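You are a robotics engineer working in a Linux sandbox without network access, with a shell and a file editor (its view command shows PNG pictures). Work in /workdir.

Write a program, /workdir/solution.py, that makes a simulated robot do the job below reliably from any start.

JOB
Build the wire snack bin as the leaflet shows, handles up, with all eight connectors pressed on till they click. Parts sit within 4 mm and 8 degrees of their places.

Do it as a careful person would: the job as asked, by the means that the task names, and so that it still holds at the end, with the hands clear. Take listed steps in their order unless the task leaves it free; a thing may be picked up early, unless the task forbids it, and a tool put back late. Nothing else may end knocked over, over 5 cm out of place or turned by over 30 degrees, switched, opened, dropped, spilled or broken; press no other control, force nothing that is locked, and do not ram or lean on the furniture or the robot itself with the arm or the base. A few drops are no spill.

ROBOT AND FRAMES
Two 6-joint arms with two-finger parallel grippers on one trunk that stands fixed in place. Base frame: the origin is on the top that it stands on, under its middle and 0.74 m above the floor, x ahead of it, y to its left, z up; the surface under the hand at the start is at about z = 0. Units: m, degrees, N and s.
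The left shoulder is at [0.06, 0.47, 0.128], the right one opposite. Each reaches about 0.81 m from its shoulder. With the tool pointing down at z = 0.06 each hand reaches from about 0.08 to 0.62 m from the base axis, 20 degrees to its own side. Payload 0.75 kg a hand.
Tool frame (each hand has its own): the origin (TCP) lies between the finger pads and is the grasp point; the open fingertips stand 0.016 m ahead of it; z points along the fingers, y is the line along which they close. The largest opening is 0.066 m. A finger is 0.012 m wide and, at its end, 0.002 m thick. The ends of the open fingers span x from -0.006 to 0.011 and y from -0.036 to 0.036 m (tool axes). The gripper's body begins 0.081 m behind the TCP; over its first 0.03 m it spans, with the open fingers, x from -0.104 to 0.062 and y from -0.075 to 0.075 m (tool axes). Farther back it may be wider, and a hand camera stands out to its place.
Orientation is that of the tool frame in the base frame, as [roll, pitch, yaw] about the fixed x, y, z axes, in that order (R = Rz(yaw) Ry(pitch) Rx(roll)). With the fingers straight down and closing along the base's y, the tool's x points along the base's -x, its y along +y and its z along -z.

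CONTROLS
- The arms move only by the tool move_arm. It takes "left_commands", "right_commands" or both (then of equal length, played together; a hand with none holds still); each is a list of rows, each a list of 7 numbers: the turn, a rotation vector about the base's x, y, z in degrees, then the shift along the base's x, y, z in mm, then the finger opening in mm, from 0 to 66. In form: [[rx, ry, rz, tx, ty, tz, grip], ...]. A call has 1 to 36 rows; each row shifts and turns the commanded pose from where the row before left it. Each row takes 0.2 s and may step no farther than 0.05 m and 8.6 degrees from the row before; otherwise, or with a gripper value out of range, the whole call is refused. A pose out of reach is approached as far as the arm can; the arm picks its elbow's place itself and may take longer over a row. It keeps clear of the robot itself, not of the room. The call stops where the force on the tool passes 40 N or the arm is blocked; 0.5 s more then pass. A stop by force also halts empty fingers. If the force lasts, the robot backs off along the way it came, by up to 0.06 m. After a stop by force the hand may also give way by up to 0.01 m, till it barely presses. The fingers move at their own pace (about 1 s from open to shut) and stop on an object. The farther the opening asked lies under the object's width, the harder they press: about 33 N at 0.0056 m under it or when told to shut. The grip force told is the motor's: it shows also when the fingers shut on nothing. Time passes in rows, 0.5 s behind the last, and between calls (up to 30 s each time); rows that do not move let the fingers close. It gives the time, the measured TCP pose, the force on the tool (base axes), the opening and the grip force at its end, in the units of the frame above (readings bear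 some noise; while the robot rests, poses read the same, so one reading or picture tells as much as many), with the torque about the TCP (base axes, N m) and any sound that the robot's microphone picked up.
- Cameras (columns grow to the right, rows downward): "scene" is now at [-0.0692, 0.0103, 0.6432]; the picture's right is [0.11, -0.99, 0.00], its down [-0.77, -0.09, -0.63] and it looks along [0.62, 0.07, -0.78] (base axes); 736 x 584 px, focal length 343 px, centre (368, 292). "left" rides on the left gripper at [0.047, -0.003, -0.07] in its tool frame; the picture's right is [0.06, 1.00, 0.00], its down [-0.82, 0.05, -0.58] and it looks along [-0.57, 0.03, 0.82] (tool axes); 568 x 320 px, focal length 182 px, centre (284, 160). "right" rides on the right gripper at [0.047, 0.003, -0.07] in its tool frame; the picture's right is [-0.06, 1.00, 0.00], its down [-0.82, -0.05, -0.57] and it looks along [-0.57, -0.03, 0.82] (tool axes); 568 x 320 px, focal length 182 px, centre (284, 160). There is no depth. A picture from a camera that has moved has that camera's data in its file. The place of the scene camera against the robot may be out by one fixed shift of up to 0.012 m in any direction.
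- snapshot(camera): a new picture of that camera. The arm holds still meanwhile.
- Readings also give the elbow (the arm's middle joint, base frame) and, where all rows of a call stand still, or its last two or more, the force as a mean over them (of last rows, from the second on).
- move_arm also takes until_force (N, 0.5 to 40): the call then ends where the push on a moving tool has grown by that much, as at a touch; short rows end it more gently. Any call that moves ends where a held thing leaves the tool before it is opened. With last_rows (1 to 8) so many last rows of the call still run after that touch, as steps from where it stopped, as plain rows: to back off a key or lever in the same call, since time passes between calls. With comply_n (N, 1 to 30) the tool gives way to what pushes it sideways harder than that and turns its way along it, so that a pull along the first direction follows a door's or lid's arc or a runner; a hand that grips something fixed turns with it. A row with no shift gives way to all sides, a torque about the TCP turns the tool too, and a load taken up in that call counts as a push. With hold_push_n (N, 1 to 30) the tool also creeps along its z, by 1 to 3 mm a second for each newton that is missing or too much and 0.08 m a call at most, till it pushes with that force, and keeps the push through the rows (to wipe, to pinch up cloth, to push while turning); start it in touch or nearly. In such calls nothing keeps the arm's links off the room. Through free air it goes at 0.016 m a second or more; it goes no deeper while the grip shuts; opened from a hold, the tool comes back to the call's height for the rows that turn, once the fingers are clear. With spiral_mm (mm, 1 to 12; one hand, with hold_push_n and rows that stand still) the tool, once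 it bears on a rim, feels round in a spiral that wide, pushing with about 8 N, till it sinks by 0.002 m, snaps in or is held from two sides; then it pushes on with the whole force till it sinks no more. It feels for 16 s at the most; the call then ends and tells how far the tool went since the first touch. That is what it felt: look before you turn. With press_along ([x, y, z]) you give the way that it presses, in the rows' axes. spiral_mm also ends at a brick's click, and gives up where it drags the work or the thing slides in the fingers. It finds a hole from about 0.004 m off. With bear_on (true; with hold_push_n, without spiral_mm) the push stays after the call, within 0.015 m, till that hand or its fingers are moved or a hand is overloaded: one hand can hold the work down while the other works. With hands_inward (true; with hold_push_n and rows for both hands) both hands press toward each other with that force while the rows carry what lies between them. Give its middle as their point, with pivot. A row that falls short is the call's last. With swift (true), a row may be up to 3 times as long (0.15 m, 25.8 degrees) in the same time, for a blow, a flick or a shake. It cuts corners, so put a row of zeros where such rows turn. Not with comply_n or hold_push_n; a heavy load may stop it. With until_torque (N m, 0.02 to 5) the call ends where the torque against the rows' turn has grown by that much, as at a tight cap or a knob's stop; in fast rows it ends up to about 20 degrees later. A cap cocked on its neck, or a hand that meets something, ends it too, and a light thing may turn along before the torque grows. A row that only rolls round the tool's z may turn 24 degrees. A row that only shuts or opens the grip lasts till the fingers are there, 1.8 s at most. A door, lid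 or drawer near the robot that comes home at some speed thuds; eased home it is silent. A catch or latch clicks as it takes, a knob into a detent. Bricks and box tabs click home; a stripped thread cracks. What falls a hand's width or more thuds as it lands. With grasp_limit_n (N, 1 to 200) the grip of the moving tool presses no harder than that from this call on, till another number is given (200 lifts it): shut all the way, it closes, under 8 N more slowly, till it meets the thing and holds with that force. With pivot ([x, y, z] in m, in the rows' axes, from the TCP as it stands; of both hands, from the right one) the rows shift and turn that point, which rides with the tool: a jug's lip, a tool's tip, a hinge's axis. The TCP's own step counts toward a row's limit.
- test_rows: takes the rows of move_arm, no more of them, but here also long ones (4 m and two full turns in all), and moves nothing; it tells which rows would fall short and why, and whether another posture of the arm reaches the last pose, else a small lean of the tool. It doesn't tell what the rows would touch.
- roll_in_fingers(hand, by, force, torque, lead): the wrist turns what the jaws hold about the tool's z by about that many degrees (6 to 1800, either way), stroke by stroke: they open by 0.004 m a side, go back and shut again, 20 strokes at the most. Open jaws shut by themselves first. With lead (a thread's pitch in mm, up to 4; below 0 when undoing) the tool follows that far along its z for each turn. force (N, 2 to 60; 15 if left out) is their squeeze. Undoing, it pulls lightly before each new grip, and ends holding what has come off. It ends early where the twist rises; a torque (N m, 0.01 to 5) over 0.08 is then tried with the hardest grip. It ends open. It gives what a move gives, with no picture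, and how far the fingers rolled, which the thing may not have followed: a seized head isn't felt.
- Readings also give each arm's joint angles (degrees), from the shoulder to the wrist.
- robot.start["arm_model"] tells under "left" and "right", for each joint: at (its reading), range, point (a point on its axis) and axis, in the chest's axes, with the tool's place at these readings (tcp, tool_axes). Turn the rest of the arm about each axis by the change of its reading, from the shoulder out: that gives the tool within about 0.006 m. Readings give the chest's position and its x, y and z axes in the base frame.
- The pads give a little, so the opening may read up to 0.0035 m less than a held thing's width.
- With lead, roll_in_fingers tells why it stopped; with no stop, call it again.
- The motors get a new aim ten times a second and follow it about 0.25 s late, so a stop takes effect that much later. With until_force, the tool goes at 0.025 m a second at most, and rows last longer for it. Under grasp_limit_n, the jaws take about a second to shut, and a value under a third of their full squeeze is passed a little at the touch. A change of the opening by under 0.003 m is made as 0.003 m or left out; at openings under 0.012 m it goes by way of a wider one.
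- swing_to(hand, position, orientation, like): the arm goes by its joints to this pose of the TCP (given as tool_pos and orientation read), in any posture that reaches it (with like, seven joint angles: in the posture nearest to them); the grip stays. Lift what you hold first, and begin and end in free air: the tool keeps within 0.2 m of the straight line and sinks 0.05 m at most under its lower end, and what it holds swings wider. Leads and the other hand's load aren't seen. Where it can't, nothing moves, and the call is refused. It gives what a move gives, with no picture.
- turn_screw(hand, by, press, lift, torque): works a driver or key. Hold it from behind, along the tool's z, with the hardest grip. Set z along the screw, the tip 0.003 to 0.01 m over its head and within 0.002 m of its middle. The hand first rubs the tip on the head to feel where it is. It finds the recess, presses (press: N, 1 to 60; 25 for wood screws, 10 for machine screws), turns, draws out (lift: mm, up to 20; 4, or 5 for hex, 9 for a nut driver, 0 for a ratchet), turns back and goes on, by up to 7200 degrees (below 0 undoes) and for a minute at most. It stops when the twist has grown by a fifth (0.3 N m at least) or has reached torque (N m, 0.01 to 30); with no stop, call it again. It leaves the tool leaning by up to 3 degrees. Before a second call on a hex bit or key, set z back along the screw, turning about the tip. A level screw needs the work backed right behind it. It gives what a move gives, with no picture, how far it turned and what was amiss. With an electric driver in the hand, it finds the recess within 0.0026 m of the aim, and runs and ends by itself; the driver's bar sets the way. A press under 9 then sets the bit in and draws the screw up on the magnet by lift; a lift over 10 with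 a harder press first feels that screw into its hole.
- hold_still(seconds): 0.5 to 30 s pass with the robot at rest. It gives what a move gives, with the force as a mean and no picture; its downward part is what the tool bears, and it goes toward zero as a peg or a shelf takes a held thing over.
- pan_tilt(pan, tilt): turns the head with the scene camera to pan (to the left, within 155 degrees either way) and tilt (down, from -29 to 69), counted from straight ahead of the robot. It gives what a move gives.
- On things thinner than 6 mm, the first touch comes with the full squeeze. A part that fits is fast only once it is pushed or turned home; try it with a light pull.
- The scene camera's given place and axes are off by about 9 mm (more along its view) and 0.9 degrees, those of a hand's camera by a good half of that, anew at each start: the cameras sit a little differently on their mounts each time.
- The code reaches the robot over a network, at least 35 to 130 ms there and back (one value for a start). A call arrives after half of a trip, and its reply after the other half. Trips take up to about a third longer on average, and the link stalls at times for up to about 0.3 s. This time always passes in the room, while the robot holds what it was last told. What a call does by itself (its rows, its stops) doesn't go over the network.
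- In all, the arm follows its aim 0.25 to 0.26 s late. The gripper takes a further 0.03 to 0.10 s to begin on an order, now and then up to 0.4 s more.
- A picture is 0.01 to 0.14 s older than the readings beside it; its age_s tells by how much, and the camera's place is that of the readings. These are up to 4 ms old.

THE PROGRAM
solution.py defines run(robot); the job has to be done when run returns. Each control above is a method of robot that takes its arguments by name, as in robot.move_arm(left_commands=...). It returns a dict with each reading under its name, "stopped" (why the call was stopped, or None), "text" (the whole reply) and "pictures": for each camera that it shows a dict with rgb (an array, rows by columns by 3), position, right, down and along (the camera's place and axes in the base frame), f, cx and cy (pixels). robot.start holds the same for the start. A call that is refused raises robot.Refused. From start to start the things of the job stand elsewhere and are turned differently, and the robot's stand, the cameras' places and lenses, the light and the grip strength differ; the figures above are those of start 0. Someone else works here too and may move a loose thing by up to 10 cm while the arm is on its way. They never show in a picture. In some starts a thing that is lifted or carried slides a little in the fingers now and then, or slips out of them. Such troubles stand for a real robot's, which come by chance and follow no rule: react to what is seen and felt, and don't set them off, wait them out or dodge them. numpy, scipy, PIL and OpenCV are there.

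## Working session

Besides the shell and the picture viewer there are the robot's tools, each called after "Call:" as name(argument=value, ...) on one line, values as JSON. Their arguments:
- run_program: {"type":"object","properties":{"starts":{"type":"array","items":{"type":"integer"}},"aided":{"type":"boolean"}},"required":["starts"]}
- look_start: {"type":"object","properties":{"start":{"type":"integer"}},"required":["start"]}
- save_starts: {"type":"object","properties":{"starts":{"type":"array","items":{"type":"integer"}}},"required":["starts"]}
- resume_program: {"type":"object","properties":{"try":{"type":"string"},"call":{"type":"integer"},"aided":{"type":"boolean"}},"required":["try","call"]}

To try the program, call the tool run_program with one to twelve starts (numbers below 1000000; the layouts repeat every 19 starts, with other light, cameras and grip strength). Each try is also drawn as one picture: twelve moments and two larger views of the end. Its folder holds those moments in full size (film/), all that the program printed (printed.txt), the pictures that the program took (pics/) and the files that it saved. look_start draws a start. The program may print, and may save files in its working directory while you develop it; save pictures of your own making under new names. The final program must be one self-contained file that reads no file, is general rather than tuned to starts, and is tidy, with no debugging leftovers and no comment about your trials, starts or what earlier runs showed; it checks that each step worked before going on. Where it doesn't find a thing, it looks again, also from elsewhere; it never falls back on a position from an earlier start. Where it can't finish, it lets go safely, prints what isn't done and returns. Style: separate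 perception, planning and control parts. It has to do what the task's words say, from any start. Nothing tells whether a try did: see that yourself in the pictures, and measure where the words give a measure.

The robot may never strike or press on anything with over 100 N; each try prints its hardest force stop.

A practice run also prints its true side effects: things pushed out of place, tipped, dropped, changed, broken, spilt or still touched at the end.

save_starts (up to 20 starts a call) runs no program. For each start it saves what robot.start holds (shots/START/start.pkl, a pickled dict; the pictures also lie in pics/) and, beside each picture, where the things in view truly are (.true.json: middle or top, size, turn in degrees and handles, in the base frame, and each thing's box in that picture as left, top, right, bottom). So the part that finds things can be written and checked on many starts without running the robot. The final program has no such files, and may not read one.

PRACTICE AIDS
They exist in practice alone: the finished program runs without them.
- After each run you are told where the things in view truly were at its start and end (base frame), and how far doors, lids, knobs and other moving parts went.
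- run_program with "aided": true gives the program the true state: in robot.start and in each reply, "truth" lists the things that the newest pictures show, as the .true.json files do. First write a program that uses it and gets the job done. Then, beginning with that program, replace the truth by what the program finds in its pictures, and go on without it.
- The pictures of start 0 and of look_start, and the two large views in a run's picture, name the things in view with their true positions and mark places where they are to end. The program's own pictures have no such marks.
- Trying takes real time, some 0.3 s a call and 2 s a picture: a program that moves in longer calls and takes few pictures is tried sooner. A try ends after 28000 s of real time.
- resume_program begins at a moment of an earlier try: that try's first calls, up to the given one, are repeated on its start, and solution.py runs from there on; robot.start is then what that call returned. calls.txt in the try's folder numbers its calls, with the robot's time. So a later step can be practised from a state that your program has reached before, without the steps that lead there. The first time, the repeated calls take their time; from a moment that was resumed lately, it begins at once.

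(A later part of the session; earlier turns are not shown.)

```bash
cd /workdir && cat src/70_job.py
```

```text
# ---------------------------------------------------------------------------
# The job
# ---------------------------------------------------------------------------

# How much a turn (rad) and a shift (m) about and along x, y and z matter when a hand closes in.
FINE_WEIGHTS = np.array([0.05, 0.05, 0.04, 1, 1, 0.4])
PANEL_WEIGHTS = np.array([0.08, 0.08, 0.1, 1, 1, 0.4])
# Pushes on a connector (N), each with a twist (degrees) that frees it if it binds: in the grip,
# which slides under a harder push, with the fingertips, and in the grip once more.
GRIPPED_PUSHES = (13, 0), (18, 0), (22, 0), (22, 2), (22, -2), (22, 0)
TAMPING_PUSHES = (16, 0), (23, 0), (28, 0), (32, 0), (35, 0)
FREEING_PUSHES = (12, 4), (20, 4), (12, -4), (20, -4), (12, 8), (20, 8), (12, -8), (20, -8), (20, 0)
FINGERTIP = np.array([0.006, 0, 0.016])
AWKWARD = 3.6  # a seat that costs more than this is brought nearer first
SETBACKS = 10


class Builder:
    """The left hand fits every part; the right hand passes it the panels and watches."""

    def __init__(self, robot):
        self.robot, self.room = robot, Room()
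        self.left, self.right = Hand(robot, "left"), Hand(robot, "right")
        self.eyes = Eyes(robot, (self.left, self.right), self.room)
        self.relay = None  # of the panel that is on its way
        self.sited = False  # whether the floor panel lies where the arm works best
        self.doubts = []

    # -- getting about

    def other(self, hand):
        return self.right if hand is self.left else self.left

    def other_balls(self, hand):
        other = self.other(hand)
        return arm_balls(other.arm, other.q, other.balls)

    def obstacles(self, hand):
        return Obstacles(self.room.blocks(), self.other_balls(hand))

    def travel(self, hand, q, margin=0.025):
        def way():
            return (route(hand.arm, hand.q, q, hand.balls, self.obstacles(hand), margin)
                    or route(hand.arm, hand.q, q, hand.balls, self.obstacles(hand), margin / 2))

        vias = way()
        if not vias and q is not PARKED and not self.other(hand).load:
            self.park(self.other(hand))
            vias = way()
        if not vias:
            raise Trouble("no free way for the %s arm" % hand.side)
        if not hand.follow([q for via in vias for q in (via, via)]):
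            raise Trouble("the %s arm was stopped on its way" % hand.side)

    def reach(self, hand, T):
        q, room = hand.arm.joints(T)
        if room < 0:
            raise OutOfReach("out of the %s arm's reach" % hand.side)
        self.travel(hand, q)

    def park(self, hand):
        if abs(hand.q - PARKED).max() > 5 * DEG:
            self.travel(hand, PARKED)

    def settle(self, hand, target, point, drops, weights=FINE_WEIGHTS):
        """Comes down on a pose through these heights over it, as downward steps end most exactly."""
        for drop in drops:
            hand.nudge(shift(z=drop) @ target, point + drop * UP, weights)

    # -- looking around

    def survey(self):
        for hand in self.left, self.right:
            lifts = hand.q - np.outer(np.arange(0, 40, 2), [0, DEG, 0, 0, 0, 0])
            high = lifts[np.argmax(hand.arm.tool(lifts)[:, 2, 3] > 0.33)]
            hand.follow([high, high, np.r_[0, high[1:]], PARKED])
        self.look_over_table()
        for hand in self.right, self.left:
            self.calibrate(hand)
            self.park(hand)
        self.take_stock()

    def take_stock(self):
        self.look_over_table()
        if any(not kind.slots for kind, _ in self.room.bare_seats()):
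            self.find_panels()
            self.park(self.right)
        self.find_connectors()

    def look_over_table(self):
        for head in None, (0, 52), (15, 45), (-15, 45):
            if head:
                self.robot.pan_tilt(pan=head[0], tilt=head[1])
            view = self.eyes.snap("scene")
            if (self.eyes.sight_floor(view) or bool(self.room.built)) & self.eyes.sight_fixtures(view):
                return
        raise Trouble("the floor panel, the trays or the leaflet are not to be seen")

    def look(self, hand, target, wish, taken):
        """A picture of the target from a posture unlike those taken before."""
        if not hand.load:
            hand.opening = WIDEST
        q = fresh_view(hand.arm, target, wish, hand.balls, self.obstacles(hand), taken)
        if q is None:
            raise Trouble("no place to look from")
        taken.append(q)
        self.travel(hand, q, 0.04)
        return self.eyes.snap(hand.side)

    def calibrate(self, hand):
        taken, good = [], 0
        for _ in range(12):
            wish = Wish((0.2, 0.26, 0.32), (38, 90), (0, -70 * DEG, 70 * DEG) if good > 1 else (0,))
            view = self.look(hand, self.room.floor[:3, 3], wish, taken)
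            self.eyes.sight_fingers(view)
            good += self.eyes.sight_floor(view, rough=good < 3)
            if good == 6:
                return
        if good < 4:
            raise Trouble("the %s camera does not make out the floor panel" % hand.side)

    def find_floor(self, hand):
        taken, wish = [], Wish((0.2, 0.26, 0.32), (40, 90))
        for _ in range(5):
            if self.eyes.sight_floor(self.look(hand, self.room.floor[:3, 3], wish, taken)):
                return
        raise Trouble("the floor panel is not to be seen")

    def find_connectors(self):
        room, views, taken, wish = self.room, [], [], Wish((0.22, 0.28), (40, 62))
        for x, y in (0.03, 0), (-0.14, 0), (-0.05, 0), (-0.1, -0.1), (-0.1, 0.1), (0.05, 0):
            views.append(self.look(self.left, room.tray[:3, 3] + [x, y, 0], wish, taken))
            if len(views) > 2:
                self.eyes.sight_connectors(views)
                if not room.missing(FOOT) + room.missing(TOP):
                    return

    def find_panels(self):
        room, views, taken, wish = self.room, [], [], Wish((0.2, 0.26), (25, 70))
        room.rack_known = False
        for _ in range(5):
            views.append(self.look(self.right, room.rack[:3, 3] + 0.07 * UP, wish, taken))
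            if len(views) > 1:
                self.eyes.sight_panels(views)
                if not room.missing(LONG) + room.missing(SHORT):
                    break
        room.rack_known = True

    def watch(self, kind, seat, taken):
        """A picture of a seat from the right hand."""
        wish = Wish((0.2, 0.25, 0.3, 0.36), (28, 60), face=None if kind.slots else seat[:3, 1])
        return self.look(self.right, np.r_[seat[:2, 3], 0.02 if kind is FOOT else 0.075], wish, taken)

    def view_bin(self, *views):
        """These pictures, between one from the head and one from the left hand; all locate the bin."""
        views = [self.eyes.snap("scene"), *views, self.eyes.snap("left")]
        if not any([self.eyes.sight_floor(view) for view in views]):
            self.find_floor(self.right)
        return [self.eyes.posed(view) for view in views]

    # -- taking up and putting down

    def take(self, hand, part, grip):
        """From its waiting pose the hand moves in on a part and shuts."""
        target = part.pose @ grip
        hand.glide(target @ shift(z=-0.025))
        if not hand.glide(shift(z=0.005) @ target, until_force=15):
            raise Trouble("the %s hand met something on its way in" % hand.side)
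        self.settle(hand, target, target[:3, 3], (0.002, 0))
        hand.tare()
        hand.grip(0)
        hand.load = Part(part.kind, centred(part.kind, inv(hand.tool) @ part.pose),
                         part.pose if part.home is None else part.home)
        if not hand.holds:
            raise Trouble("the grip missed the %s" % part.kind.name)

    def lift(self, hand, height):
        hand.glide(shift(z=height) @ hand.tool)
        if not hand.holds:
            raise Trouble("the %s slipped out" % hand.load.kind.name)

    def let_go(self, hand):
        """Opens the hand and draws it back; gives the part as it was left, and the grip it had."""
        load, hand.load = hand.load, None
        part = Part(load.kind, hand.tool @ load.pose, load.home)
        hand.grip(load.kind.opening)
        hand.glide(hand.tool @ load.kind.backed)
        return part, inv(load.pose)

    def sink(self, hand, kind, grip, seat, entry, engaged):
        """Lowers the hand, first toward `entry`, till it bears; gives its height over the seat."""
        goal, weights = entry, FINE_WEIGHTS if kind.slots else PANEL_WEIGHTS
        hand.glide(shift(z=engaged + 0.011) @ goal @ grip)
        self.settle(hand, goal @ grip, goal[:3, 3], engaged + np.array([0.008, 0.004]), weights)
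        hand.tare()
        waits = 4
        for _ in range(24):
            height = (hand.tool @ inv(grip))[2, 3] - seat[2, 3]
            if hand.borne > (7 if height > 0.004 else 3.5) or height < -0.006:
                break
            goal = entry if height > engaged - 0.007 else seat
            wait = (waits > 0 and height > engaged - 0.002
                    and norm((weights * hand.miss(goal @ grip, goal[:3, 3]))[:5]) > 0.0015)
            waits -= wait
            self.settle(hand, goal @ grip, goal[:3, 3], [height - (0.0005 if wait else 0.004)], weights)
        return height

    def lower(self, hand, seat, entry):
        load = hand.load
        return self.sink(hand, load.kind, inv(load.pose), seat, entry, load.kind.engaged)

    def press(self, hand, grip, seat, pushes):
        """Raises a straight push on a connector till it clicks or the pushes run out, and eases off."""
        for force, spin in pushes:
            if not hand.push(force, seat @ flat(0, 0, spin * DEG) @ grip, seat[:3, 3]) or hand.clicked:
                break
        if hand.clicked:
            hand.push(14, seat @ grip, seat[:3, 3])
        hand.relax()

    def tamp(self, kind, grip, seat):
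        """Presses on a connector with the fingertips, and goes back to where the hand waited."""
        hand, waiting = self.left, self.left.tool
        touch = pose(grip[:3, :3], kind.height * UP - grip[:3, :3] @ FINGERTIP)
        hand.opening = RADIUS
        self.sink(hand, kind, touch, seat, seat, 0.008)
        self.press(hand, touch, seat, TAMPING_PUSHES)
        hand.glide(shift(z=0.02) @ hand.tool)
        hand.opening = kind.opening
        hand.glide(waiting)

    def put_back(self, hand):
        """Returns the held part to where it was taken from."""
        if hand is self.left and not hand.load.kind.slots:
            self.hand_over(hand)
            hand = self.right
        home = hand.load.home
        spin = easiest_turn(hand.arm, hand.load, home, Obstacles(self.room.fixtures()[:1]))
        if spin is None:
            raise Trouble("the %s cannot be put back" % hand.load.kind.name)
        self.reach(hand, shift(z=0.05) @ home @ spin @ inv(hand.load.pose))
        self.lower(hand, home @ spin, home @ spin)
        hand.relax()
        part, _ = self.let_go(hand)
        self.room.loose.append(Part(part.kind, part.pose))

    # -- fetching

    def fetch_connector(self, kind, seat):
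        hand, room = self.left, self.room
        for _ in range(4):
            parts = [part for part in room.loose if part.kind is kind]
            if not parts:
                raise Trouble("no %s is to be seen" % kind.name)
            plan = plan_connector(hand.arm, parts, seat, room, self.other_balls(hand))
            if not plan:
                raise OutOfReach("no grip suits the %s" % kind.name)
            part, grip = plan
            planned, hand.opening = part.pose, kind.opening
            self.reach(hand, planned @ grip @ kind.backed)
            if not self.eyes.sight_connector(self.eyes.snap(hand.side), part):
                self.find_connectors()
            elif near(planned, part.pose, 5, 4):
                self.take(hand, part, grip)
                room.loose.remove(part)
                return self.lift(hand, 0.05)
        raise Trouble("no %s can be gripped" % kind.name)

    def fetch_panel(self, kind, seat):
        """The right hand draws a panel out of the rack and passes it to the left."""
        hand, room = self.right, self.room
        self.park(self.left)
        parts = [part for part in room.loose if part.kind is kind]
        if not parts:
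            raise Trouble("no %s is to be seen" % kind.name)
        self.relay = plan_panel(hand.arm, self.left.arm, parts, seat, room)
        if not self.relay:
            raise OutOfReach("no grips suit the %s" % kind.name)
        part, grip, hand.opening = self.relay.part, self.relay.grips[hand.side], kind.opening
        self.reach(hand, part.pose @ grip @ kind.backed)
        if not self.eyes.sight_panel([self.eyes.snap(hand.side), self.eyes.snap("scene")], part):
            raise Trouble("the %s is no longer in its place" % kind.name)
        self.take(hand, part, grip)
        room.loose.remove(part)
        self.lift(hand, 0.04)
        self.hand_over(hand)

    def hand_over(self, giver):
        taker, load = self.other(giver), giver.load
        self.reach(giver, self.relay.station @ inv(load.pose))
        self.eyes.sight_held_panel([self.eyes.snap("scene")], giver)
        panel, grip = Part(load.kind, giver.tool @ load.pose, load.home), self.relay.grips[taker.side]
        taker.opening = load.kind.opening
        self.reach(taker, panel.pose @ grip @ load.kind.backed)
        self.take(taker, panel, grip)
        self.let_go(giver)
        self.park(giver)

    # -- fitting

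    def line_up(self, index, taken):
        """Holds the part over its seat and measures both; gives the seat and the entry to it."""
        hand, room, eyes, kind = self.left, self.room, self.eyes, self.left.load.kind
        seat = seat_of(kind, index)
        for _ in range(3):
            floor, held = room.floor, hand.load.pose
            spin = easiest_turn(hand.arm, hand.load, floor @ seat, Obstacles(room.blocks()))
            if spin is None:
                raise OutOfReach("the hand cannot bring the %s to its seat" % kind.name)
            self.reach(hand, floor @ seat @ hover_of(kind) @ spin @ inv(held))
            views = self.view_bin() if kind is FOOT else self.view_bin(self.watch(kind, floor @ seat, taken))
            if kind.slots:
                eyes.sight_held_connector(views[-1])
            elif not eyes.sight_held_panel(views, hand):
                continue
            if near(floor, room.floor, 3, 6) and near(held, hand.load.pose, 8, 10):
                break
        for wall in room.walls_at(index) if kind is TOP else ():
            eyes.sight_wall(views, wall)
        entry = top_entry(room, index) if kind is TOP else seat
        return room.floor @ seat @ spin, room.floor @ entry @ spin

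    def bring_in(self, index):
        """Lowers the held part till it has caught in its seat, and gives that seat."""
        hand, kind, taken = self.left, self.left.load.kind, []
        for _ in range(4):
            seat, entry = self.line_up(index, taken)
            hand.clicked, self.room.touched = False, True
            height = self.lower(hand, seat, entry)
            if height < kind.caught and hand.holds:
                return seat
            hand.relax()
            self.lift(hand, kind.engaged + 0.014 - height)
        raise Trouble("the %s does not go into its seat" % kind.name)

    def fit_connector(self, kind, corner):
        hand, room = self.left, self.room
        self.fetch_connector(kind, room.floor @ seat_of(kind, corner))
        seat = self.bring_in(corner)
        for tries_left in 2, 1, 0:
            self.press(hand, inv(hand.load.pose), seat, FREEING_PUSHES if tries_left < 2 else GRIPPED_PUSHES)
            part, grip = self.let_go(hand)
            if not hand.clicked:
                self.tamp(kind, grip, levelled(part.pose, seat[2, 3]))
            if hand.clicked or not tries_left:
                break
            self.eyes.sight_connector(self.eyes.snap(hand.side), part)
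            self.take(hand, part, grip)
        if not hand.clicked:
            self.doubts.append("a %s did not click" % kind.name)
        room.built[kind, corner] = Part(kind, seat_of(kind, corner))

    def check_wall(self, kind, index):
        """Measures a wall that was just let go of."""
        wall, taken = Part(kind, seat_of(kind, index)), [self.right.q]
        view = self.eyes.snap("right")
        for _ in range(3):
            if self.eyes.sight_wall(self.view_bin(view), wall):
                return wall
            view = self.watch(kind, self.room.floor @ wall.pose, taken)
        raise Trouble("the %s does not stand in the feet" % kind.name)

    def fit_panel(self, kind, index):
        hand, room = self.left, self.room
        self.fetch_panel(kind, room.floor @ seat_of(kind, index))
        for _ in range(3):
            seat = self.bring_in(index)
            hand.relax()
            part, grip = self.let_go(hand)
            spin = inv(room.floor @ seat_of(kind, index)) @ seat
            wall = self.check_wall(kind, index)
            if stands_in_feet(wall):
                room.built[kind, index] = wall
                if abs(wall.pose[2, 1]) > 2 * DEG:
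                    self.straighten(kind, index, spin @ grip)
                return
            part.pose = room.floor @ wall.pose @ spin
            self.take(hand, part, grip)
            self.lift(hand, 0.04)
        raise Trouble("the %s does not go into both feet" % kind.name)

    def straighten(self, kind, index, grip):
        """Pinches a leaning wall where it would be if it stood upright."""
        hand, wall = self.left, self.room.built[kind, index]
        wall.pose = seat_of(kind, index)
        self.take(hand, Part(kind, self.room.floor @ wall.pose), grip)
        hand.load.home = None
        self.let_go(hand)

    def drag_floor(self):
        """Slides the bin, by a fitted part, to where the left hand works better; says whether it did."""
        hand, room = self.left, self.room
        plan = plan_drag(hand.arm, room, self.other_balls(hand))
        if not plan:
            return False
        part, grip, way = plan
        hand.opening = part.kind.opening
        self.reach(hand, room.floor @ part.pose @ grip @ part.kind.backed)
        self.eyes.sight_floor(self.eyes.snap(hand.side))
        if near(way[0], room.floor, 3, 8):
            self.take(hand, Part(part.kind, room.floor @ part.pose), grip)
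            hand.load.home, room.touched = None, True
            grip = inv(room.floor) @ hand.tool
            for leg in np.array_split(way[1:], 4):
                hand.follow(hand.arm.joints(shift(z=0.001) @ leg @ grip, hand.q)[0])
            room.floor = levelled(hand.tool @ inv(grip))
            self.let_go(hand)
            self.find_floor(hand)
        return True

    def next_seat(self):
        """The easiest seat of the step that is due, after bringing the bin within reach."""
        room = self.room
        seats = [seat for seat in room.bare_seats() if seat[0] is room.bare_seats()[0][0]]
        self.park(self.right)
        for drags_left in 3, 2, 1, 0:
            costs = fitting_costs(self.left.arm, room.floor[None], room, seats)[:, 0]
            if not room.built or not drags_left or self.sited and costs.min() < AWKWARD:
                break
            moved = self.drag_floor()
            self.sited = not moved or bool(room.fitted(LONG))
            if not moved:
                break
        return seats[costs.argmin()]

    # -- the whole

    def clear_hands(self):
        """Leaves both hands empty and parked, whatever they were in the middle of."""
        for hand in self.left, self.right:
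            load = hand.load
            if load and (not hand.holds or load.home is None or self.other(hand).load):
                self.let_go(hand)
            elif self.obstacles(hand).clearance(*arm_balls(hand.arm, hand.q, hand.balls)) < 0.02:
                hand.glide(shift(z=0.04) @ hand.tool if load else hand.tool @ shift(z=-0.04))
        for hand in self.left, self.right:
            if hand.load:
                self.put_back(hand)
        for hand in self.left, self.right:
            self.park(hand)

    def build(self):
        setbacks, upset = 0, False
        while self.room.bare_seats():
            try:
                if upset:
                    self.clear_hands()
                    self.take_stock()
                    self.find_floor(self.left)
                    upset = False
                kind, index = self.next_seat()
                (self.fit_connector if kind.slots else self.fit_panel)(kind, index)
            except Trouble as trouble:
                print("Setback:", trouble)
                setbacks, upset = setbacks + 1, True
                self.sited &= not isinstance(trouble, OutOfReach)
                if setbacks == SETBACKS:
                    return


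def run(robot):
    builder = Builder(robot)
    try:
        builder.survey()
        builder.build()
        builder.clear_hands()
    except Trouble as trouble:
        print("Stopped:", trouble)
    undone = ["a %s is not fitted" % kind.name for kind, _ in builder.room.bare_seats()]
    print("Not done: " + "; ".join(undone + builder.doubts) if undone or builder.doubts
          else "The bin is built.")
```

```bash
cd /workdir && cat src/60_control.py src/25_parts.py
```

```text
# ---------------------------------------------------------------------------
# Control
# ---------------------------------------------------------------------------


class Trouble(Exception):
    """A step did not work out."""


class OutOfReach(Trouble):
    """The left arm cannot get at a seat from where the bin stands."""


class Hand:
    """Moves one arm to true poses, making up for the play that friction gives its joints."""

    PLAY = np.array([0.08, 1.15, 0.3, 0.05, 0.1, 0.05]) * DEG
    DOUBT = np.array([0.06, 0.5, 0.17, 0.15, 0.13, 0.1]) * DEG  # of a step that turns a joint back
    STIFFNESS = np.array([5.0, 6.0, 5.0, 2.3, 2.3, 1.0]) / DEG  # N m / rad

    def __init__(self, robot, side):
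        self.robot, self.side = robot, side
        self.arm = Arm(robot.start, side)
        self.opening = WIDEST
        self.load = None  # the part in the fingers, posed in the tool frame
        self.clicked = False
        self._note(robot.start)
        self.aim = self.q.copy()
        self.slack = np.zeros(6)  # the way in which each joint was last driven
        self.tare()

    def _note(self, reply):
        self.q = self.arm.read_joints(reply)
        self.read_pose = self.arm.read_tool(reply)
        self.width = reply[self.side + "_width"]
        self.force = np.array(reply[self.side + "_ft_force"])
        self.clicked |= any(sound in str(reply.get("heard")) for sound in ("snap", "click"))

    @property
    def tool(self):
        return self.arm.tool(self.q)

    @property
    def sag(self):
        return self.aim - self.q - self.slack * self.PLAY

    @property
    def borne(self):
        """The upward force on the tool since it was last tared."""
        return self.force[2] - self.free_force

    @property
    def holds(self):
        """Whether the fingers are shut on something as thick as their load."""
        return self.opening == 0 and self.width > (0.025 if self.load.kind.slots else WIRE)

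    @property
    def balls(self):
        return hand_balls(max(self.width, self.opening), self.load)

    def send(self, aims, **options):
        """Runs the motors' aim through these joint angles; says whether nothing stopped it."""
        chain = [self.aim]
        for aim in aims:
            step = gap(*self.arm.chain(np.array([chain[-1], aim]))[0])
            count = 1 + int(max(norm(step[:3]) / (6.5 * DEG), norm(step[3:]) / 0.035,
                                abs(aim - chain[-1]).max() / (6 * DEG)))
            chain.extend(np.linspace(chain[-1], aim, count + 1)[1:])
        for first in range(0, len(chain) - 1, 36):
            part = np.array(chain[first:first + 37])
            poses = self.arm.chain(part)[0]
            steps = gap(poses[:-1], poses[1:])
            rows = np.c_[steps[:, :3] / DEG, steps[:, 3:] * 1000,
                         np.full(len(steps), self.opening * 1000)]
            reply = self.robot.move_arm(**{self.side + "_commands": rows.tolist()}, **options)
            self._note(reply)
            self.aim = part[-1]
            if "commanded pose is now the measured one" in reply["text"] or reply["stopped"]:
                self.aim, self.slack = self.q.copy(), np.zeros(6)
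                return False
        return True

    def follow(self, path, **options):
        """Leads the joints through these readings."""
        aims, last, sag = [], self.q, self.sag
        for q in path:
            slack = np.where(abs(q - last) > 0.01 * DEG, np.sign(q - last), self.slack)
            if (slack != self.slack).any() and abs(q - last).max() > 2 * DEG:
                aims.append(last + sag + slack * self.PLAY)
            aims.append(q + sag + slack * self.PLAY)
            last, self.slack = q, slack
        return self.send(aims, **options)

    def glide(self, target, step=0.01, **options):
        """Moves the tool along a straight line."""
        way = gap(self.tool, target)
        count = 1 + int(max(norm(way[3:]) / step, norm(way[:3]) / (4 * DEG)))
        poses = nudged(self.tool, np.outer(np.arange(1, count + 1) / count, way))
        path, room = self.arm.joints(poses, self.q)
        if room[-1] < min(-2 * DEG, room[0]):
            raise Trouble("a straight move leads out of reach")
        return self.follow(path, **options)

    def miss(self, target, point):
        """The turn to the target pose, and the shift that this means for a point on the tool."""
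        way = gap(self.tool, target)
        return np.r_[way[:3], way[3:] + np.cross(way[:3], point - self.tool[:3, 3])]

    def nudge(self, target, point, weights):
        """One small step toward a pose; it turns a joint back only where that pays."""
        slope = weights[:, None] * self.arm.jacobian(self.q, point)
        wish = weights * self.miss(target, point) * [0.75, 0.75, 0.75, 0.75, 0.75, 1]
        doubts = (norm(slope.T) * self.DOUBT) ** 2
        best, step = np.inf, None
        for signs in product((1, -1), repeat=6):
            sizes, rest = nnls(slope * signs, wish)
            cost = rest ** 2 + doubts[(signs != self.slack) & (sizes > 0)].sum()
            if cost < best:
                best, step = cost, sizes * signs
        return self.follow([self.q + step])

    def tare(self):
        """Notes, in free air, how far the joints sag and what force is read."""
        self.free_sag, self.free_force = self.sag, self.force[2]

    def push(self, force, target, point):
        """Presses down with this force at a point of the tool, and turns the tool toward a pose."""
        slope = self.arm.jacobian(self.q, point)
        step = (np.linalg.solve(slope, self.miss(target, point) * [0.6, 0.6, 1, 0, 0, 0])
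                - force * slope[5] / self.STIFFNESS)
        self.slack = np.sign(step)
        return self.send([self.q + step + self.free_sag + self.slack * self.PLAY])

    def relax(self):
        """Takes the strain off the joints, so that the tool stays put when it comes free."""
        self.slack = np.zeros(6)
        self.send([self.q + self.free_sag])

    def grip(self, opening):
        self.opening = opening
        self.send([self.aim])
# ---------------------------------------------------------------------------
# The kit and the hand (each part's frame lies in the middle of its underside)
# ---------------------------------------------------------------------------

STUDS = np.array([[0.11, 0.075, 0], [-0.11, 0.075, 0], [-0.11, -0.075, 0], [0.11, -0.075, 0]])
RADIUS = 0.018  # of the connectors and of the discs under the studs
DISC_HEIGHT = 0.006
STUD_HEIGHT = 0.016
WIRE = 0.002  # radius of the panels' frames, and half the width of the slots
TRAY = (0.27, 0.21, 0.011)
TRAY_FLOOR = 0.004
LEAFLET = (0.193, 0.42, 0.265)  # its board rises from the +x edge of its plate and leans back
LEAFLET_LEAN = 30 * DEG


@dataclass(frozen=True)
class Kind:
    name: str
    length: float
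    height: float
    seat: float  # how high its underside sits in the finished bin
    engaged: float  # how far above that it first meets the parts below it
    caught: float  # and how far at the most when it rests on them after it has gone in
    slots: tuple = ()  # of a connector: the heights between which their sides run straight
    rim: float = 0.0  # of a connector: the height of its cylinder
    handle: float = 0.0  # of a panel: how far it rises above the top edge

    @property
    def opening(self):
        return 0.048 if self.slots else 0.03

    @property
    def backed(self):
        """In the tool frame: where the hand waits and looks before it grips such a part."""
        return shift(z=-0.045 if self.slots else -0.07)

    @property
    def turns(self):
        """The turns that leave it looking the same."""
        return flat(0, 0, np.arange(0, 360, 90 if self.slots else 180) * DEG)


FOOT = Kind("foot connector", 2 * RADIUS, 0.035, DISC_HEIGHT, 0.01, 0.009, (0.014, 0.030), rim=0.035)
TOP = Kind("top connector", 2 * RADIUS, 0.030, 0.112, 0.023, 0.0177, (0.005, 0.021), rim=0.0265)
LONG = Kind("long panel", 0.214, 0.115, 0.02, 0.021, 0.0045, handle=0.023)
SHORT = Kind("short panel", 0.144, 0.115, 0.02, 0.021, 0.0045)
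# The leaflet's steps. Connector n sits over stud n; wall n runs from stud n to the next.
STEPS = (FOOT, (0, 1, 2, 3)), (LONG, (0, 2)), (SHORT, (1, 3)), (TOP, (0, 1, 2, 3))


def seat_of(kind, index):
    """A part's place in the frame of the floor panel. A wall's y axis points out of the bin."""
    if kind.slots:
        return shift(*STUDS[index, :2], kind.seat)
    middle = (STUDS[index] + STUDS[(index + 1) % 4]) / 2
    return flat(*middle[:2], index * np.pi / 2, kind.seat)


@dataclass(eq=False)
class Part:
    kind: Kind
    pose: np.ndarray
    home: np.ndarray = None  # of a part in a hand: where it was taken from


WIDEST = 0.066
# Balls (x, y, z, radius) in the tool frame; a finger's y counts outward from its pad.
FINGER_BALLS = np.array([
    [-1, 1, 14, 2], [6, 1, 14, 2], [-3, 4, 4, 4], [8, 4, 4, 4], [-5, 7, -8, 7], [10, 7, -8, 7],
    [-7, 12, -24, 11], [13, 12, -24, 11], [-10, 15, -44, 14], [20, 15, -44, 14],
    [-6, 14, -64, 14], [16, 14, -64, 14]]) / 1000
BODY_BALLS = np.array(
    [[x, y, -88, 17] for x in (-6, 16) for y in (-62, -31, 0, 31, 62)]
    + [[52, 0, -82, 14], [-82, -8, -116, 26], [-82, 8, -116, 26], [-45, 0, -122, 22],
       [0, 0, -120, 36], [0, 0, -160, 40], [0, 0, -200, 45]]) / 1000


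def both_fingers(rows, opening):
    """Rows (x, y, z, ...) of one finger, set at this opening and mirrored for the other."""
    one = np.array(rows, float)
    one[:, 1] += opening / 2
    other = one.copy()
    other[:, 1] *= -1
    return one, other
```

Call:
run_program(starts=[19,21,22,23,29,34], aided=true)

```text
start 19: the program ran to its end; ended at 7 s after 3 calls; force stops 0; side effects: none; picture: runs/012_start19/film.png
truly, at the start (base frame, m): wire floor panel middle [0.518, 0.068, 0.008], turned -168.0 degrees; long wire panel middle [0.519, -0.265, 0.073], turned 173.0 degrees; short wire panel middle [0.525, -0.217, 0.062], turned 173.0 degrees; long wire panel middle [0.53, -0.169, 0.073], turned 173.0 degrees; short wire panel middle [0.536, -0.122, 0.062], turned 173.0 degrees; foot connector middle [0.619, 0.372, 0.022], turned 92.0 degrees; top connector middle [0.323, 0.387, 0.015], turned -87.0 degrees; foot connector middle [0.615, 0.452, 0.022], turned 92.0 degrees; top connector middle [0.485, 0.43, 0.019], turned 70.0 degrees; foot connector middle [0.474, 0.362, 0.022], turned -59.0 degrees; top connector middle [0.334, 0.455, 0.015], turned 159.0 degrees; foot connector middle [0.546, 0.404, 0.022], turned 14.0 degrees; top connector middle [0.481, 0.473, 0.019], turned -105.0 degrees; wire bin leaflet middle [0.187, 0.121, 0.133], turned 94.0 degrees; panel tray middle [0.527, -0.196, 0.011], turned 83.0 degrees; connector tray middle [0.517, 0.408, 0.006], turned 92.0 degrees
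truly, at the end (base frame, m): wire floor panel middle [0.518, 0.068, 0.008], turned -168.0 degrees; long wire panel middle [0.519, -0.265, 0.073], turned 173.0 degrees; short wire panel middle [0.525, -0.217, 0.062], turned 173.0 degrees; long wire panel middle [0.53, -0.169, 0.073], turned 173.0 degrees; short wire panel middle [0.536, -0.122, 0.062], turned 173.0 degrees; foot connector middle [0.619, 0.372, 0.022], turned 92.0 degrees; top connector middle [0.323, 0.387, 0.015], turned -87.0 degrees; foot connector middle [0.615, 0.452, 0.022], turned 92.0 degrees; top connector middle [0.485, 0.43, 0.019], turned 70.0 degrees; foot connector middle [0.474, 0.362, 0.022], turned -59.0 degrees; top connector middle [0.334, 0.455, 0.015], turned 159.0 degrees; foot connector middle [0.546, 0.404, 0.022], turned 14.0 degrees; top connector middle [0.481, 0.473, 0.019], turned -105.0 degrees; connector tray middle [0.517, 0.408, 0.006], turned 92.0 degrees; panel tray middle [0.527, -0.196, 0.011], turned 83.0 degrees
in w
    r=f(s,*a,**k); o=[]
  File "solution.py", line 1051, in sight_floor
    fits = [] if rough else [match_floor(view, room.floor, self.FINE, feet)]
                             ~~~~~~~~~~~^^^^^^^^^^^^^^^^^^^^^^^^^^^^^^^^^^^
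  File "solution.py", line 738, in match_floor
    found = match_mesh([view], partial(floor_shape, feet=feet), guess, prior, np.diag(FLOOR_PITCH)[:2])
  File "solution.py", line 582, in match_mesh
    found = match(views, shape, guess, prior, (2, 1.5), search(views, shape, guess, prior))
                                                        ~~~~~~^^^^^^^^^^^^^^^^^^^^^^^^^^^^
  File "solution.py", line 522, in search
    model = outlined(view, shape, guess)
  File "solution.py", line 457, in outlined
    return carried(T, shape((view.eye - T[:3, 3]) @ T[:3, :3]))
                                        ~^^^^^^^
TypeError: 'NoneType' object is not subscriptable

calls 3 pics 1 wall 5 cpu 0

start 21: the program ran to its end; ended at 7 s after 3 calls; force stops 0; side effects: none; picture: runs/012_start21/film.png
truly, at the start (base frame, m): wire floor panel middle [0.483, 0.066, 0.008], turned 174.0 degrees; long wire panel middle [0.476, -0.3, 0.073], turned 161.0 degrees; short wire panel middle [0.491, -0.255, 0.062], turned 161.0 degrees; long wire panel middle [0.506, -0.209, 0.073], turned 161.0 degrees; short wire panel middle [0.521, -0.164, 0.062], turned 161.0 degrees; foot connector middle [0.602, 0.451, 0.022], turned -53.0 degrees; top connector middle [0.485, 0.367, 0.019], turned 135.0 degrees; foot connector middle [0.56, 0.357, 0.022], turned -2.0 degrees; top connector middle [0.49, 0.467, 0.019], turned -84.0 degrees; foot connector middle [0.329, 0.371, 0.018], turned -67.0 degrees; top connector middle [0.409, 0.345, 0.019], turned 90.0 degrees; foot connector middle [0.543, 0.425, 0.022], turned 90.0 degrees; top connector middle [0.324, 0.443, 0.015], turned 53.0 degrees; panel tray middle [0.498, -0.234, 0.011], turned 71.0 degrees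; wire bin leaflet middle [0.194, 0.048, 0.133], turned 91.0 degrees; connector tray middle [0.51, 0.385, 0.006], turned 90.0 degrees
truly, at the end (base frame, m): wire floor panel middle [0.483, 0.066, 0.008], turned 174.0 degrees; long wire panel middle [0.476, -0.3, 0.073], turned 161.0 degrees; short wire panel middle [0.491, -0.255, 0.062], turned 161.0 degrees; long wire panel middle [0.506, -0.209, 0.073], turned 161.0 degrees; short wire panel middle [0.521, -0.164, 0.062], turned 161.0 degrees; foot connector middle [0.602, 0.451, 0.022], turned -53.0 degrees; top connector middle [0.485, 0.367, 0.019], turned 135.0 degrees; foot connector middle [0.56, 0.357, 0.022], turned -2.0 degrees; top connector middle [0.49, 0.467, 0.019], turned -84.0 degrees; foot connector middle [0.329, 0.371, 0.018], turned -67.0 degrees; top connector middle [0.409, 0.345, 0.019], turned 90.0 degrees; foot connector middle [0.543, 0.425, 0.022], turned 90.0 degrees; top connector middle [0.324, 0.443, 0.015], turned 53.0 degrees; connector tray middle [0.51, 0.385, 0.006], turned 90.0 degrees; panel tray middle [0.498, -0.234, 0.011], turned 71.0 degrees
in w
    r=f(s,*a,**k); o=[]
  File "solution.py", line 1051, in sight_floor
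    fits = [] if rough else [match_floor(view, room.floor, self.FINE, feet)]
                             ~~~~~~~~~~~^^^^^^^^^^^^^^^^^^^^^^^^^^^^^^^^^^^
  File "solution.py", line 738, in match_floor
    found = match_mesh([view], partial(floor_shape, feet=feet), guess, prior, np.diag(FLOOR_PITCH)[:2])
  File "solution.py", line 582, in match_mesh
    found = match(views, shape, guess, prior, (2, 1.5), search(views, shape, guess, prior))
                                                        ~~~~~~^^^^^^^^^^^^^^^^^^^^^^^^^^^^
  File "solution.py", line 522, in search
    model = outlined(view, shape, guess)
  File "solution.py", line 457, in outlined
    return carried(T, shape((view.eye - T[:3, 3]) @ T[:3, :3]))
                                        ~^^^^^^^
TypeError: 'NoneType' object is not subscriptable

calls 3 pics 1 wall 5 cpu 0

start 22: the program ran to its end; ended at 9 s after 3 calls; force stops 0; side effects: none; picture: runs/012_start22/film.png
truly, at the start (base frame, m): wire floor panel middle [0.534, 0.12, 0.008], turned -8.0 degrees; long wire panel middle [0.522, -0.233, 0.073], turned 165.0 degrees; short wire panel middle [0.534, -0.187, 0.062], turned 165.0 degrees; long wire panel middle [0.547, -0.14, 0.073], turned 165.0 degrees; short wire panel middle [0.559, -0.094, 0.062], turned 165.0 degrees; foot connector middle [0.596, 0.393, 0.022], turned -113.0 degrees; top connector middle [0.526, 0.395, 0.019], turned 90.0 degrees; foot connector middle [0.655, 0.495, 0.022], turned 125.0 degrees; top connector middle [0.377, 0.487, 0.015], turned 83.0 degrees; foot connector middle [0.392, 0.403, 0.018], turned -79.0 degrees; top connector middle [0.459, 0.395, 0.019], turned 90.0 degrees; foot connector middle [0.474, 0.486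, 0.022], turned -135.0 degrees; top connector middle [0.535, 0.446, 0.019], turned -3.0 degrees; wire bin leaflet middle [0.232, 0.025, 0.133], turned 85.0 degrees; panel tray middle [0.54, -0.166, 0.011], turned 75.0 degrees; connector tray middle [0.56, 0.435, 0.006], turned 90.0 degrees
truly, at the end (base frame, m): wire floor panel middle [0.534, 0.12, 0.008], turned -8.0 degrees; long wire panel middle [0.522, -0.233, 0.073], turned 165.0 degrees; short wire panel middle [0.534, -0.187, 0.062], turned 165.0 degrees; long wire panel middle [0.547, -0.14, 0.073], turned 165.0 degrees; short wire panel middle [0.559, -0.094, 0.062], turned 165.0 degrees; foot connector middle [0.596, 0.393, 0.022], turned -113.0 degrees; top connector middle [0.526, 0.395, 0.019], turned 90.0 degrees; foot connector middle [0.655, 0.495, 0.022], turned 125.0 degrees; top connector middle [0.377, 0.487, 0.015], turned 83.0 degrees; foot connector middle [0.392, 0.403, 0.018], turned -79.0 degrees; top connector middle [0.459, 0.395, 0.019], turned 90.0 degrees; foot connector middle [0.474, 0.486, 0.022], turned -135.0 degrees; top connector middle [0.535, 0.446, 0.019], turned -3.0 degrees; connector tray middle [0.56, 0.435, 0.006], turned 90.0 degrees
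in w
    r=f(s,*a,**k); o=[]
  File "solution.py", line 1051, in sight_floor
    fits = [] if rough else [match_floor(view, room.floor, self.FINE, feet)]
                             ~~~~~~~~~~~^^^^^^^^^^^^^^^^^^^^^^^^^^^^^^^^^^^
  File "solution.py", line 738, in match_floor
    found = match_mesh([view], partial(floor_shape, feet=feet), guess, prior, np.diag(FLOOR_PITCH)[:2])
  File "solution.py", line 582, in match_mesh
    found = match(views, shape, guess, prior, (2, 1.5), search(views, shape, guess, prior))
                                                        ~~~~~~^^^^^^^^^^^^^^^^^^^^^^^^^^^^
  File "solution.py", line 522, in search
    model = outlined(view, shape, guess)
  File "solution.py", line 457, in outlined
    return carried(T, shape((view.eye - T[:3, 3]) @ T[:3, :3]))
                                        ~^^^^^^^
TypeError: 'NoneType' object is not subscriptable

calls 3 pics 1 wall 6 cpu 0

start 23: the program ran to its end; ended at 13 s after 3 calls; force stops 0; side effects: none; picture: runs/012_start23/film.png
truly, at the start (base frame, m): wire floor panel middle [0.55, 0.002, 0.008], turned -105.0 degrees; long wire panel middle [0.561, -0.368, 0.073], turned -173.0 degrees; short wire panel middle [0.555, -0.321, 0.062], turned -173.0 degrees; long wire panel middle [0.55, -0.273, 0.073], turned -173.0 degrees; short wire panel middle [0.544, -0.226, 0.062], turned -173.0 degrees; foot connector middle [0.597, 0.302, 0.022], turned -99.0 degrees; top connector middle [0.377, 0.344, 0.015], turned 92.0 degrees; foot connector middle [0.672, 0.364, 0.022], turned 38.0 degrees; top connector middle [0.528, 0.369, 0.019], turned 76.0 degrees; foot connector middle [0.531, 0.269, 0.022], turned -178.0 degrees; top connector middle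 [0.471, 0.251, 0.019], turned 90.0 degrees; foot connector middle [0.616, 0.368, 0.022], turned -179.0 degrees; top connector middle [0.46, 0.359, 0.019], turned 81.0 degrees; wire bin leaflet middle [0.258, -0.069, 0.133], turned 92.0 degrees; panel tray middle [0.553, -0.299, 0.011], turned 97.0 degrees
truly, at the end (base frame, m): wire floor panel middle [0.55, 0.002, 0.008], turned -105.0 degrees; long wire panel middle [0.561, -0.368, 0.073], turned -173.0 degrees; short wire panel middle [0.555, -0.321, 0.062], turned -173.0 degrees; long wire panel middle [0.55, -0.273, 0.073], turned -173.0 degrees; short wire panel middle [0.544, -0.226, 0.062], turned -173.0 degrees; foot connector middle [0.597, 0.302, 0.022], turned -99.0 degrees; top connector middle [0.377, 0.344, 0.015], turned 92.0 degrees; foot connector middle [0.672, 0.364, 0.022], turned 38.0 degrees; top connector middle [0.528, 0.369, 0.019], turned 76.0 degrees; foot connector middle [0.531, 0.269, 0.022], turned -178.0 degrees; top connector middle [0.471, 0.251, 0.019], turned 90.0 degrees; foot connector middle [0.616, 0.368, 0.022], turned -179.0 degrees; top connector middle [0.46, 0.359, 0.019], turned 81.0 degrees; panel tray middle [0.553, -0.299, 0.011], turned 97.0 degrees; connector tray middle [0.572, 0.292, 0.006], turned 90.0 degrees
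in w
    r=f(s,*a,**k); o=[]
  File "solution.py", line 1051, in sight_floor
    fits = [] if rough else [match_floor(view, room.floor, self.FINE, feet)]
                             ~~~~~~~~~~~^^^^^^^^^^^^^^^^^^^^^^^^^^^^^^^^^^^
  File "solution.py", line 738, in match_floor
    found = match_mesh([view], partial(floor_shape, feet=feet), guess, prior, np.diag(FLOOR_PITCH)[:2])
  File "solution.py", line 582, in match_mesh
    found = match(views, shape, guess, prior, (2, 1.5), search(views, shape, guess, prior))
                                                        ~~~~~~^^^^^^^^^^^^^^^^^^^^^^^^^^^^
  File "solution.py", line 522, in search
    model = outlined(view, shape, guess)
  File "solution.py", line 457, in outlined
    return carried(T, shape((view.eye - T[:3, 3]) @ T[:3, :3]))
                                        ~^^^^^^^
TypeError: 'NoneType' object is not subscriptable

calls 3 pics 1 wall 8 cpu 0

start 29: the program ran to its end; ended at 12 s after 3 calls; force stops 0; side effects: none; picture: runs/012_start29/film.png
truly, at the start (base frame, m): wire floor panel middle [0.608, -0.029, 0.008], turned 96.0 degrees; long wire panel middle [0.515, -0.396, 0.073], turned 156.0 degrees; short wire panel middle [0.534, -0.352, 0.062], turned 156.0 degrees; long wire panel middle [0.553, -0.308, 0.073], turned 156.0 degrees; short wire panel middle [0.572, -0.264, 0.062], turned 156.0 degrees; foot connector middle [0.39, 0.287, 0.018], turned -71.0 degrees; top connector middle [0.527, 0.277, 0.019], turned -74.0 degrees; foot connector middle [0.656, 0.359, 0.022], turned -4.0 degrees; top connector middle [0.519, 0.372, 0.019], turned 87.0 degrees; foot connector middle [0.633, 0.269, 0.022], turned 2.0 degrees; top connector middle [0.578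, 0.369, 0.019], turned -153.0 degrees; foot connector middle [0.375, 0.388, 0.018], turned -166.0 degrees; top connector middle [0.468, 0.339, 0.019], turned 88.0 degrees; wire bin leaflet middle [0.213, -0.093, 0.133], turned 75.0 degrees; connector tray middle [0.567, 0.295, 0.006], turned 88.0 degrees; panel tray middle [0.543, -0.332, 0.011], turned 66.0 degrees
truly, at the end (base frame, m): wire floor panel middle [0.608, -0.029, 0.008], turned 96.0 degrees; long wire panel middle [0.515, -0.396, 0.073], turned 156.0 degrees; short wire panel middle [0.534, -0.352, 0.062], turned 156.0 degrees; long wire panel middle [0.553, -0.308, 0.073], turned 156.0 degrees; short wire panel middle [0.572, -0.264, 0.062], turned 156.0 degrees; foot connector middle [0.39, 0.287, 0.018], turned -71.0 degrees; top connector middle [0.527, 0.277, 0.019], turned -74.0 degrees; foot connector middle [0.656, 0.359, 0.022], turned -4.0 degrees; top connector middle [0.519, 0.372, 0.019], turned 87.0 degrees; foot connector middle [0.633, 0.269, 0.022], turned 2.0 degrees; top connector middle [0.578, 0.369, 0.019], turned -153.0 degrees; foot connector middle [0.375, 0.388, 0.018], turned -166.0 degrees; top connector middle [0.468, 0.339, 0.019], turned 88.0 degrees; panel tray middle [0.543, -0.332, 0.011], turned 66.0 degrees; connector tray middle [0.567, 0.295, 0.006], turned 88.0 degrees
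in w
    r=f(s,*a,**k); o=[]
  File "solution.py", line 1051, in sight_floor
    fits = [] if rough else [match_floor(view, room.floor, self.FINE, feet)]
                             ~~~~~~~~~~~^^^^^^^^^^^^^^^^^^^^^^^^^^^^^^^^^^^
  File "solution.py", line 738, in match_floor
    found = match_mesh([view], partial(floor_shape, feet=feet), guess, prior, np.diag(FLOOR_PITCH)[:2])
  File "solution.py", line 582, in match_mesh
    found = match(views, shape, guess, prior, (2, 1.5), search(views, shape, guess, prior))
                                                        ~~~~~~^^^^^^^^^^^^^^^^^^^^^^^^^^^^
  File "solution.py", line 522, in search
    model = outlined(view, shape, guess)
  File "solution.py", line 457, in outlined
    return carried(T, shape((view.eye - T[:3, 3]) @ T[:3, :3]))
                                        ~^^^^^^^
TypeError: 'NoneType' object is not subscriptable

calls 3 pics 1 wall 7 cpu 0

start 34: the program ran to its end; ended at 9 s after 3 calls; force stops 0; side effects: none; picture: runs/012_start34/film.png
truly, at the start (base frame, m): wire floor panel middle [0.489, 0.092, 0.008], turned 124.0 degrees; long wire panel middle [0.473, -0.289, 0.073], turned 166.0 degrees; short wire panel middle [0.484, -0.243, 0.062], turned 166.0 degrees; long wire panel middle [0.496, -0.196, 0.073], turned 166.0 degrees; short wire panel middle [0.508, -0.15, 0.062], turned 166.0 degrees; foot connector middle [0.61, 0.345, 0.022], turned 90.0 degrees; top connector middle [0.476, 0.345, 0.019], turned 90.0 degrees; foot connector middle [0.618, 0.462, 0.022], turned 154.0 degrees; top connector middle [0.485, 0.442, 0.019], turned -15.0 degrees; foot connector middle [0.543, 0.345, 0.022], turned 90.0 degrees; top connector middle [0.35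, 0.381, 0.015], turned 94.0 degrees; foot connector middle [0.543, 0.425, 0.022], turned 90.0 degrees; top connector middle [0.421, 0.404, 0.019], turned 114.0 degrees; wire bin leaflet middle [0.183, 0.14, 0.133], turned 83.0 degrees; connector tray middle [0.51, 0.385, 0.006], turned 90.0 degrees; panel tray middle [0.489, -0.222, 0.011], turned 76.0 degrees
truly, at the end (base frame, m): wire floor panel middle [0.489, 0.092, 0.008], turned 124.0 degrees; long wire panel middle [0.473, -0.289, 0.073], turned 166.0 degrees; short wire panel middle [0.484, -0.243, 0.062], turned 166.0 degrees; long wire panel middle [0.496, -0.196, 0.073], turned 166.0 degrees; short wire panel middle [0.508, -0.15, 0.062], turned 166.0 degrees; foot connector middle [0.61, 0.345, 0.022], turned 90.0 degrees; top connector middle [0.476, 0.345, 0.019], turned 90.0 degrees; foot connector middle [0.618, 0.462, 0.022], turned 154.0 degrees; top connector middle [0.485, 0.442, 0.019], turned -15.0 degrees; foot connector middle [0.543, 0.345, 0.022], turned 90.0 degrees; top connector middle [0.35, 0.381, 0.015], turned 94.0 degrees; foot connector middle [0.543, 0.425, 0.022], turned 90.0 degrees; top connector middle [0.421, 0.404, 0.019], turned 114.0 degrees; connector tray middle [0.51, 0.385, 0.006], turned 90.0 degrees; panel tray middle [0.489, -0.222, 0.011], turned 76.0 degrees; wire bin leaflet middle [0.183, 0.14, 0.133], turned 83.0 degrees
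in w
    r=f(s,*a,**k); o=[]
  File "solution.py", line 1051, in sight_floor
    fits = [] if rough else [match_floor(view, room.floor, self.FINE, feet)]
                             ~~~~~~~~~~~^^^^^^^^^^^^^^^^^^^^^^^^^^^^^^^^^^^
  File "solution.py", line 738, in match_floor
    found = match_mesh([view], partial(floor_shape, feet=feet), guess, prior, np.diag(FLOOR_PITCH)[:2])
  File "solution.py", line 582, in match_mesh
    found = match(views, shape, guess, prior, (2, 1.5), search(views, shape, guess, prior))
                                                        ~~~~~~^^^^^^^^^^^^^^^^^^^^^^^^^^^^
  File "solution.py", line 522, in search
    model = outlined(view, shape, guess)
  File "solution.py", line 457, in outlined
    return carried(T, shape((view.eye - T[:3, 3]) @ T[:3, :3]))
                                        ~^^^^^^^
TypeError: 'NoneType' object is not subscriptable

calls 3 pics 1 wall 6 cpu 0
```

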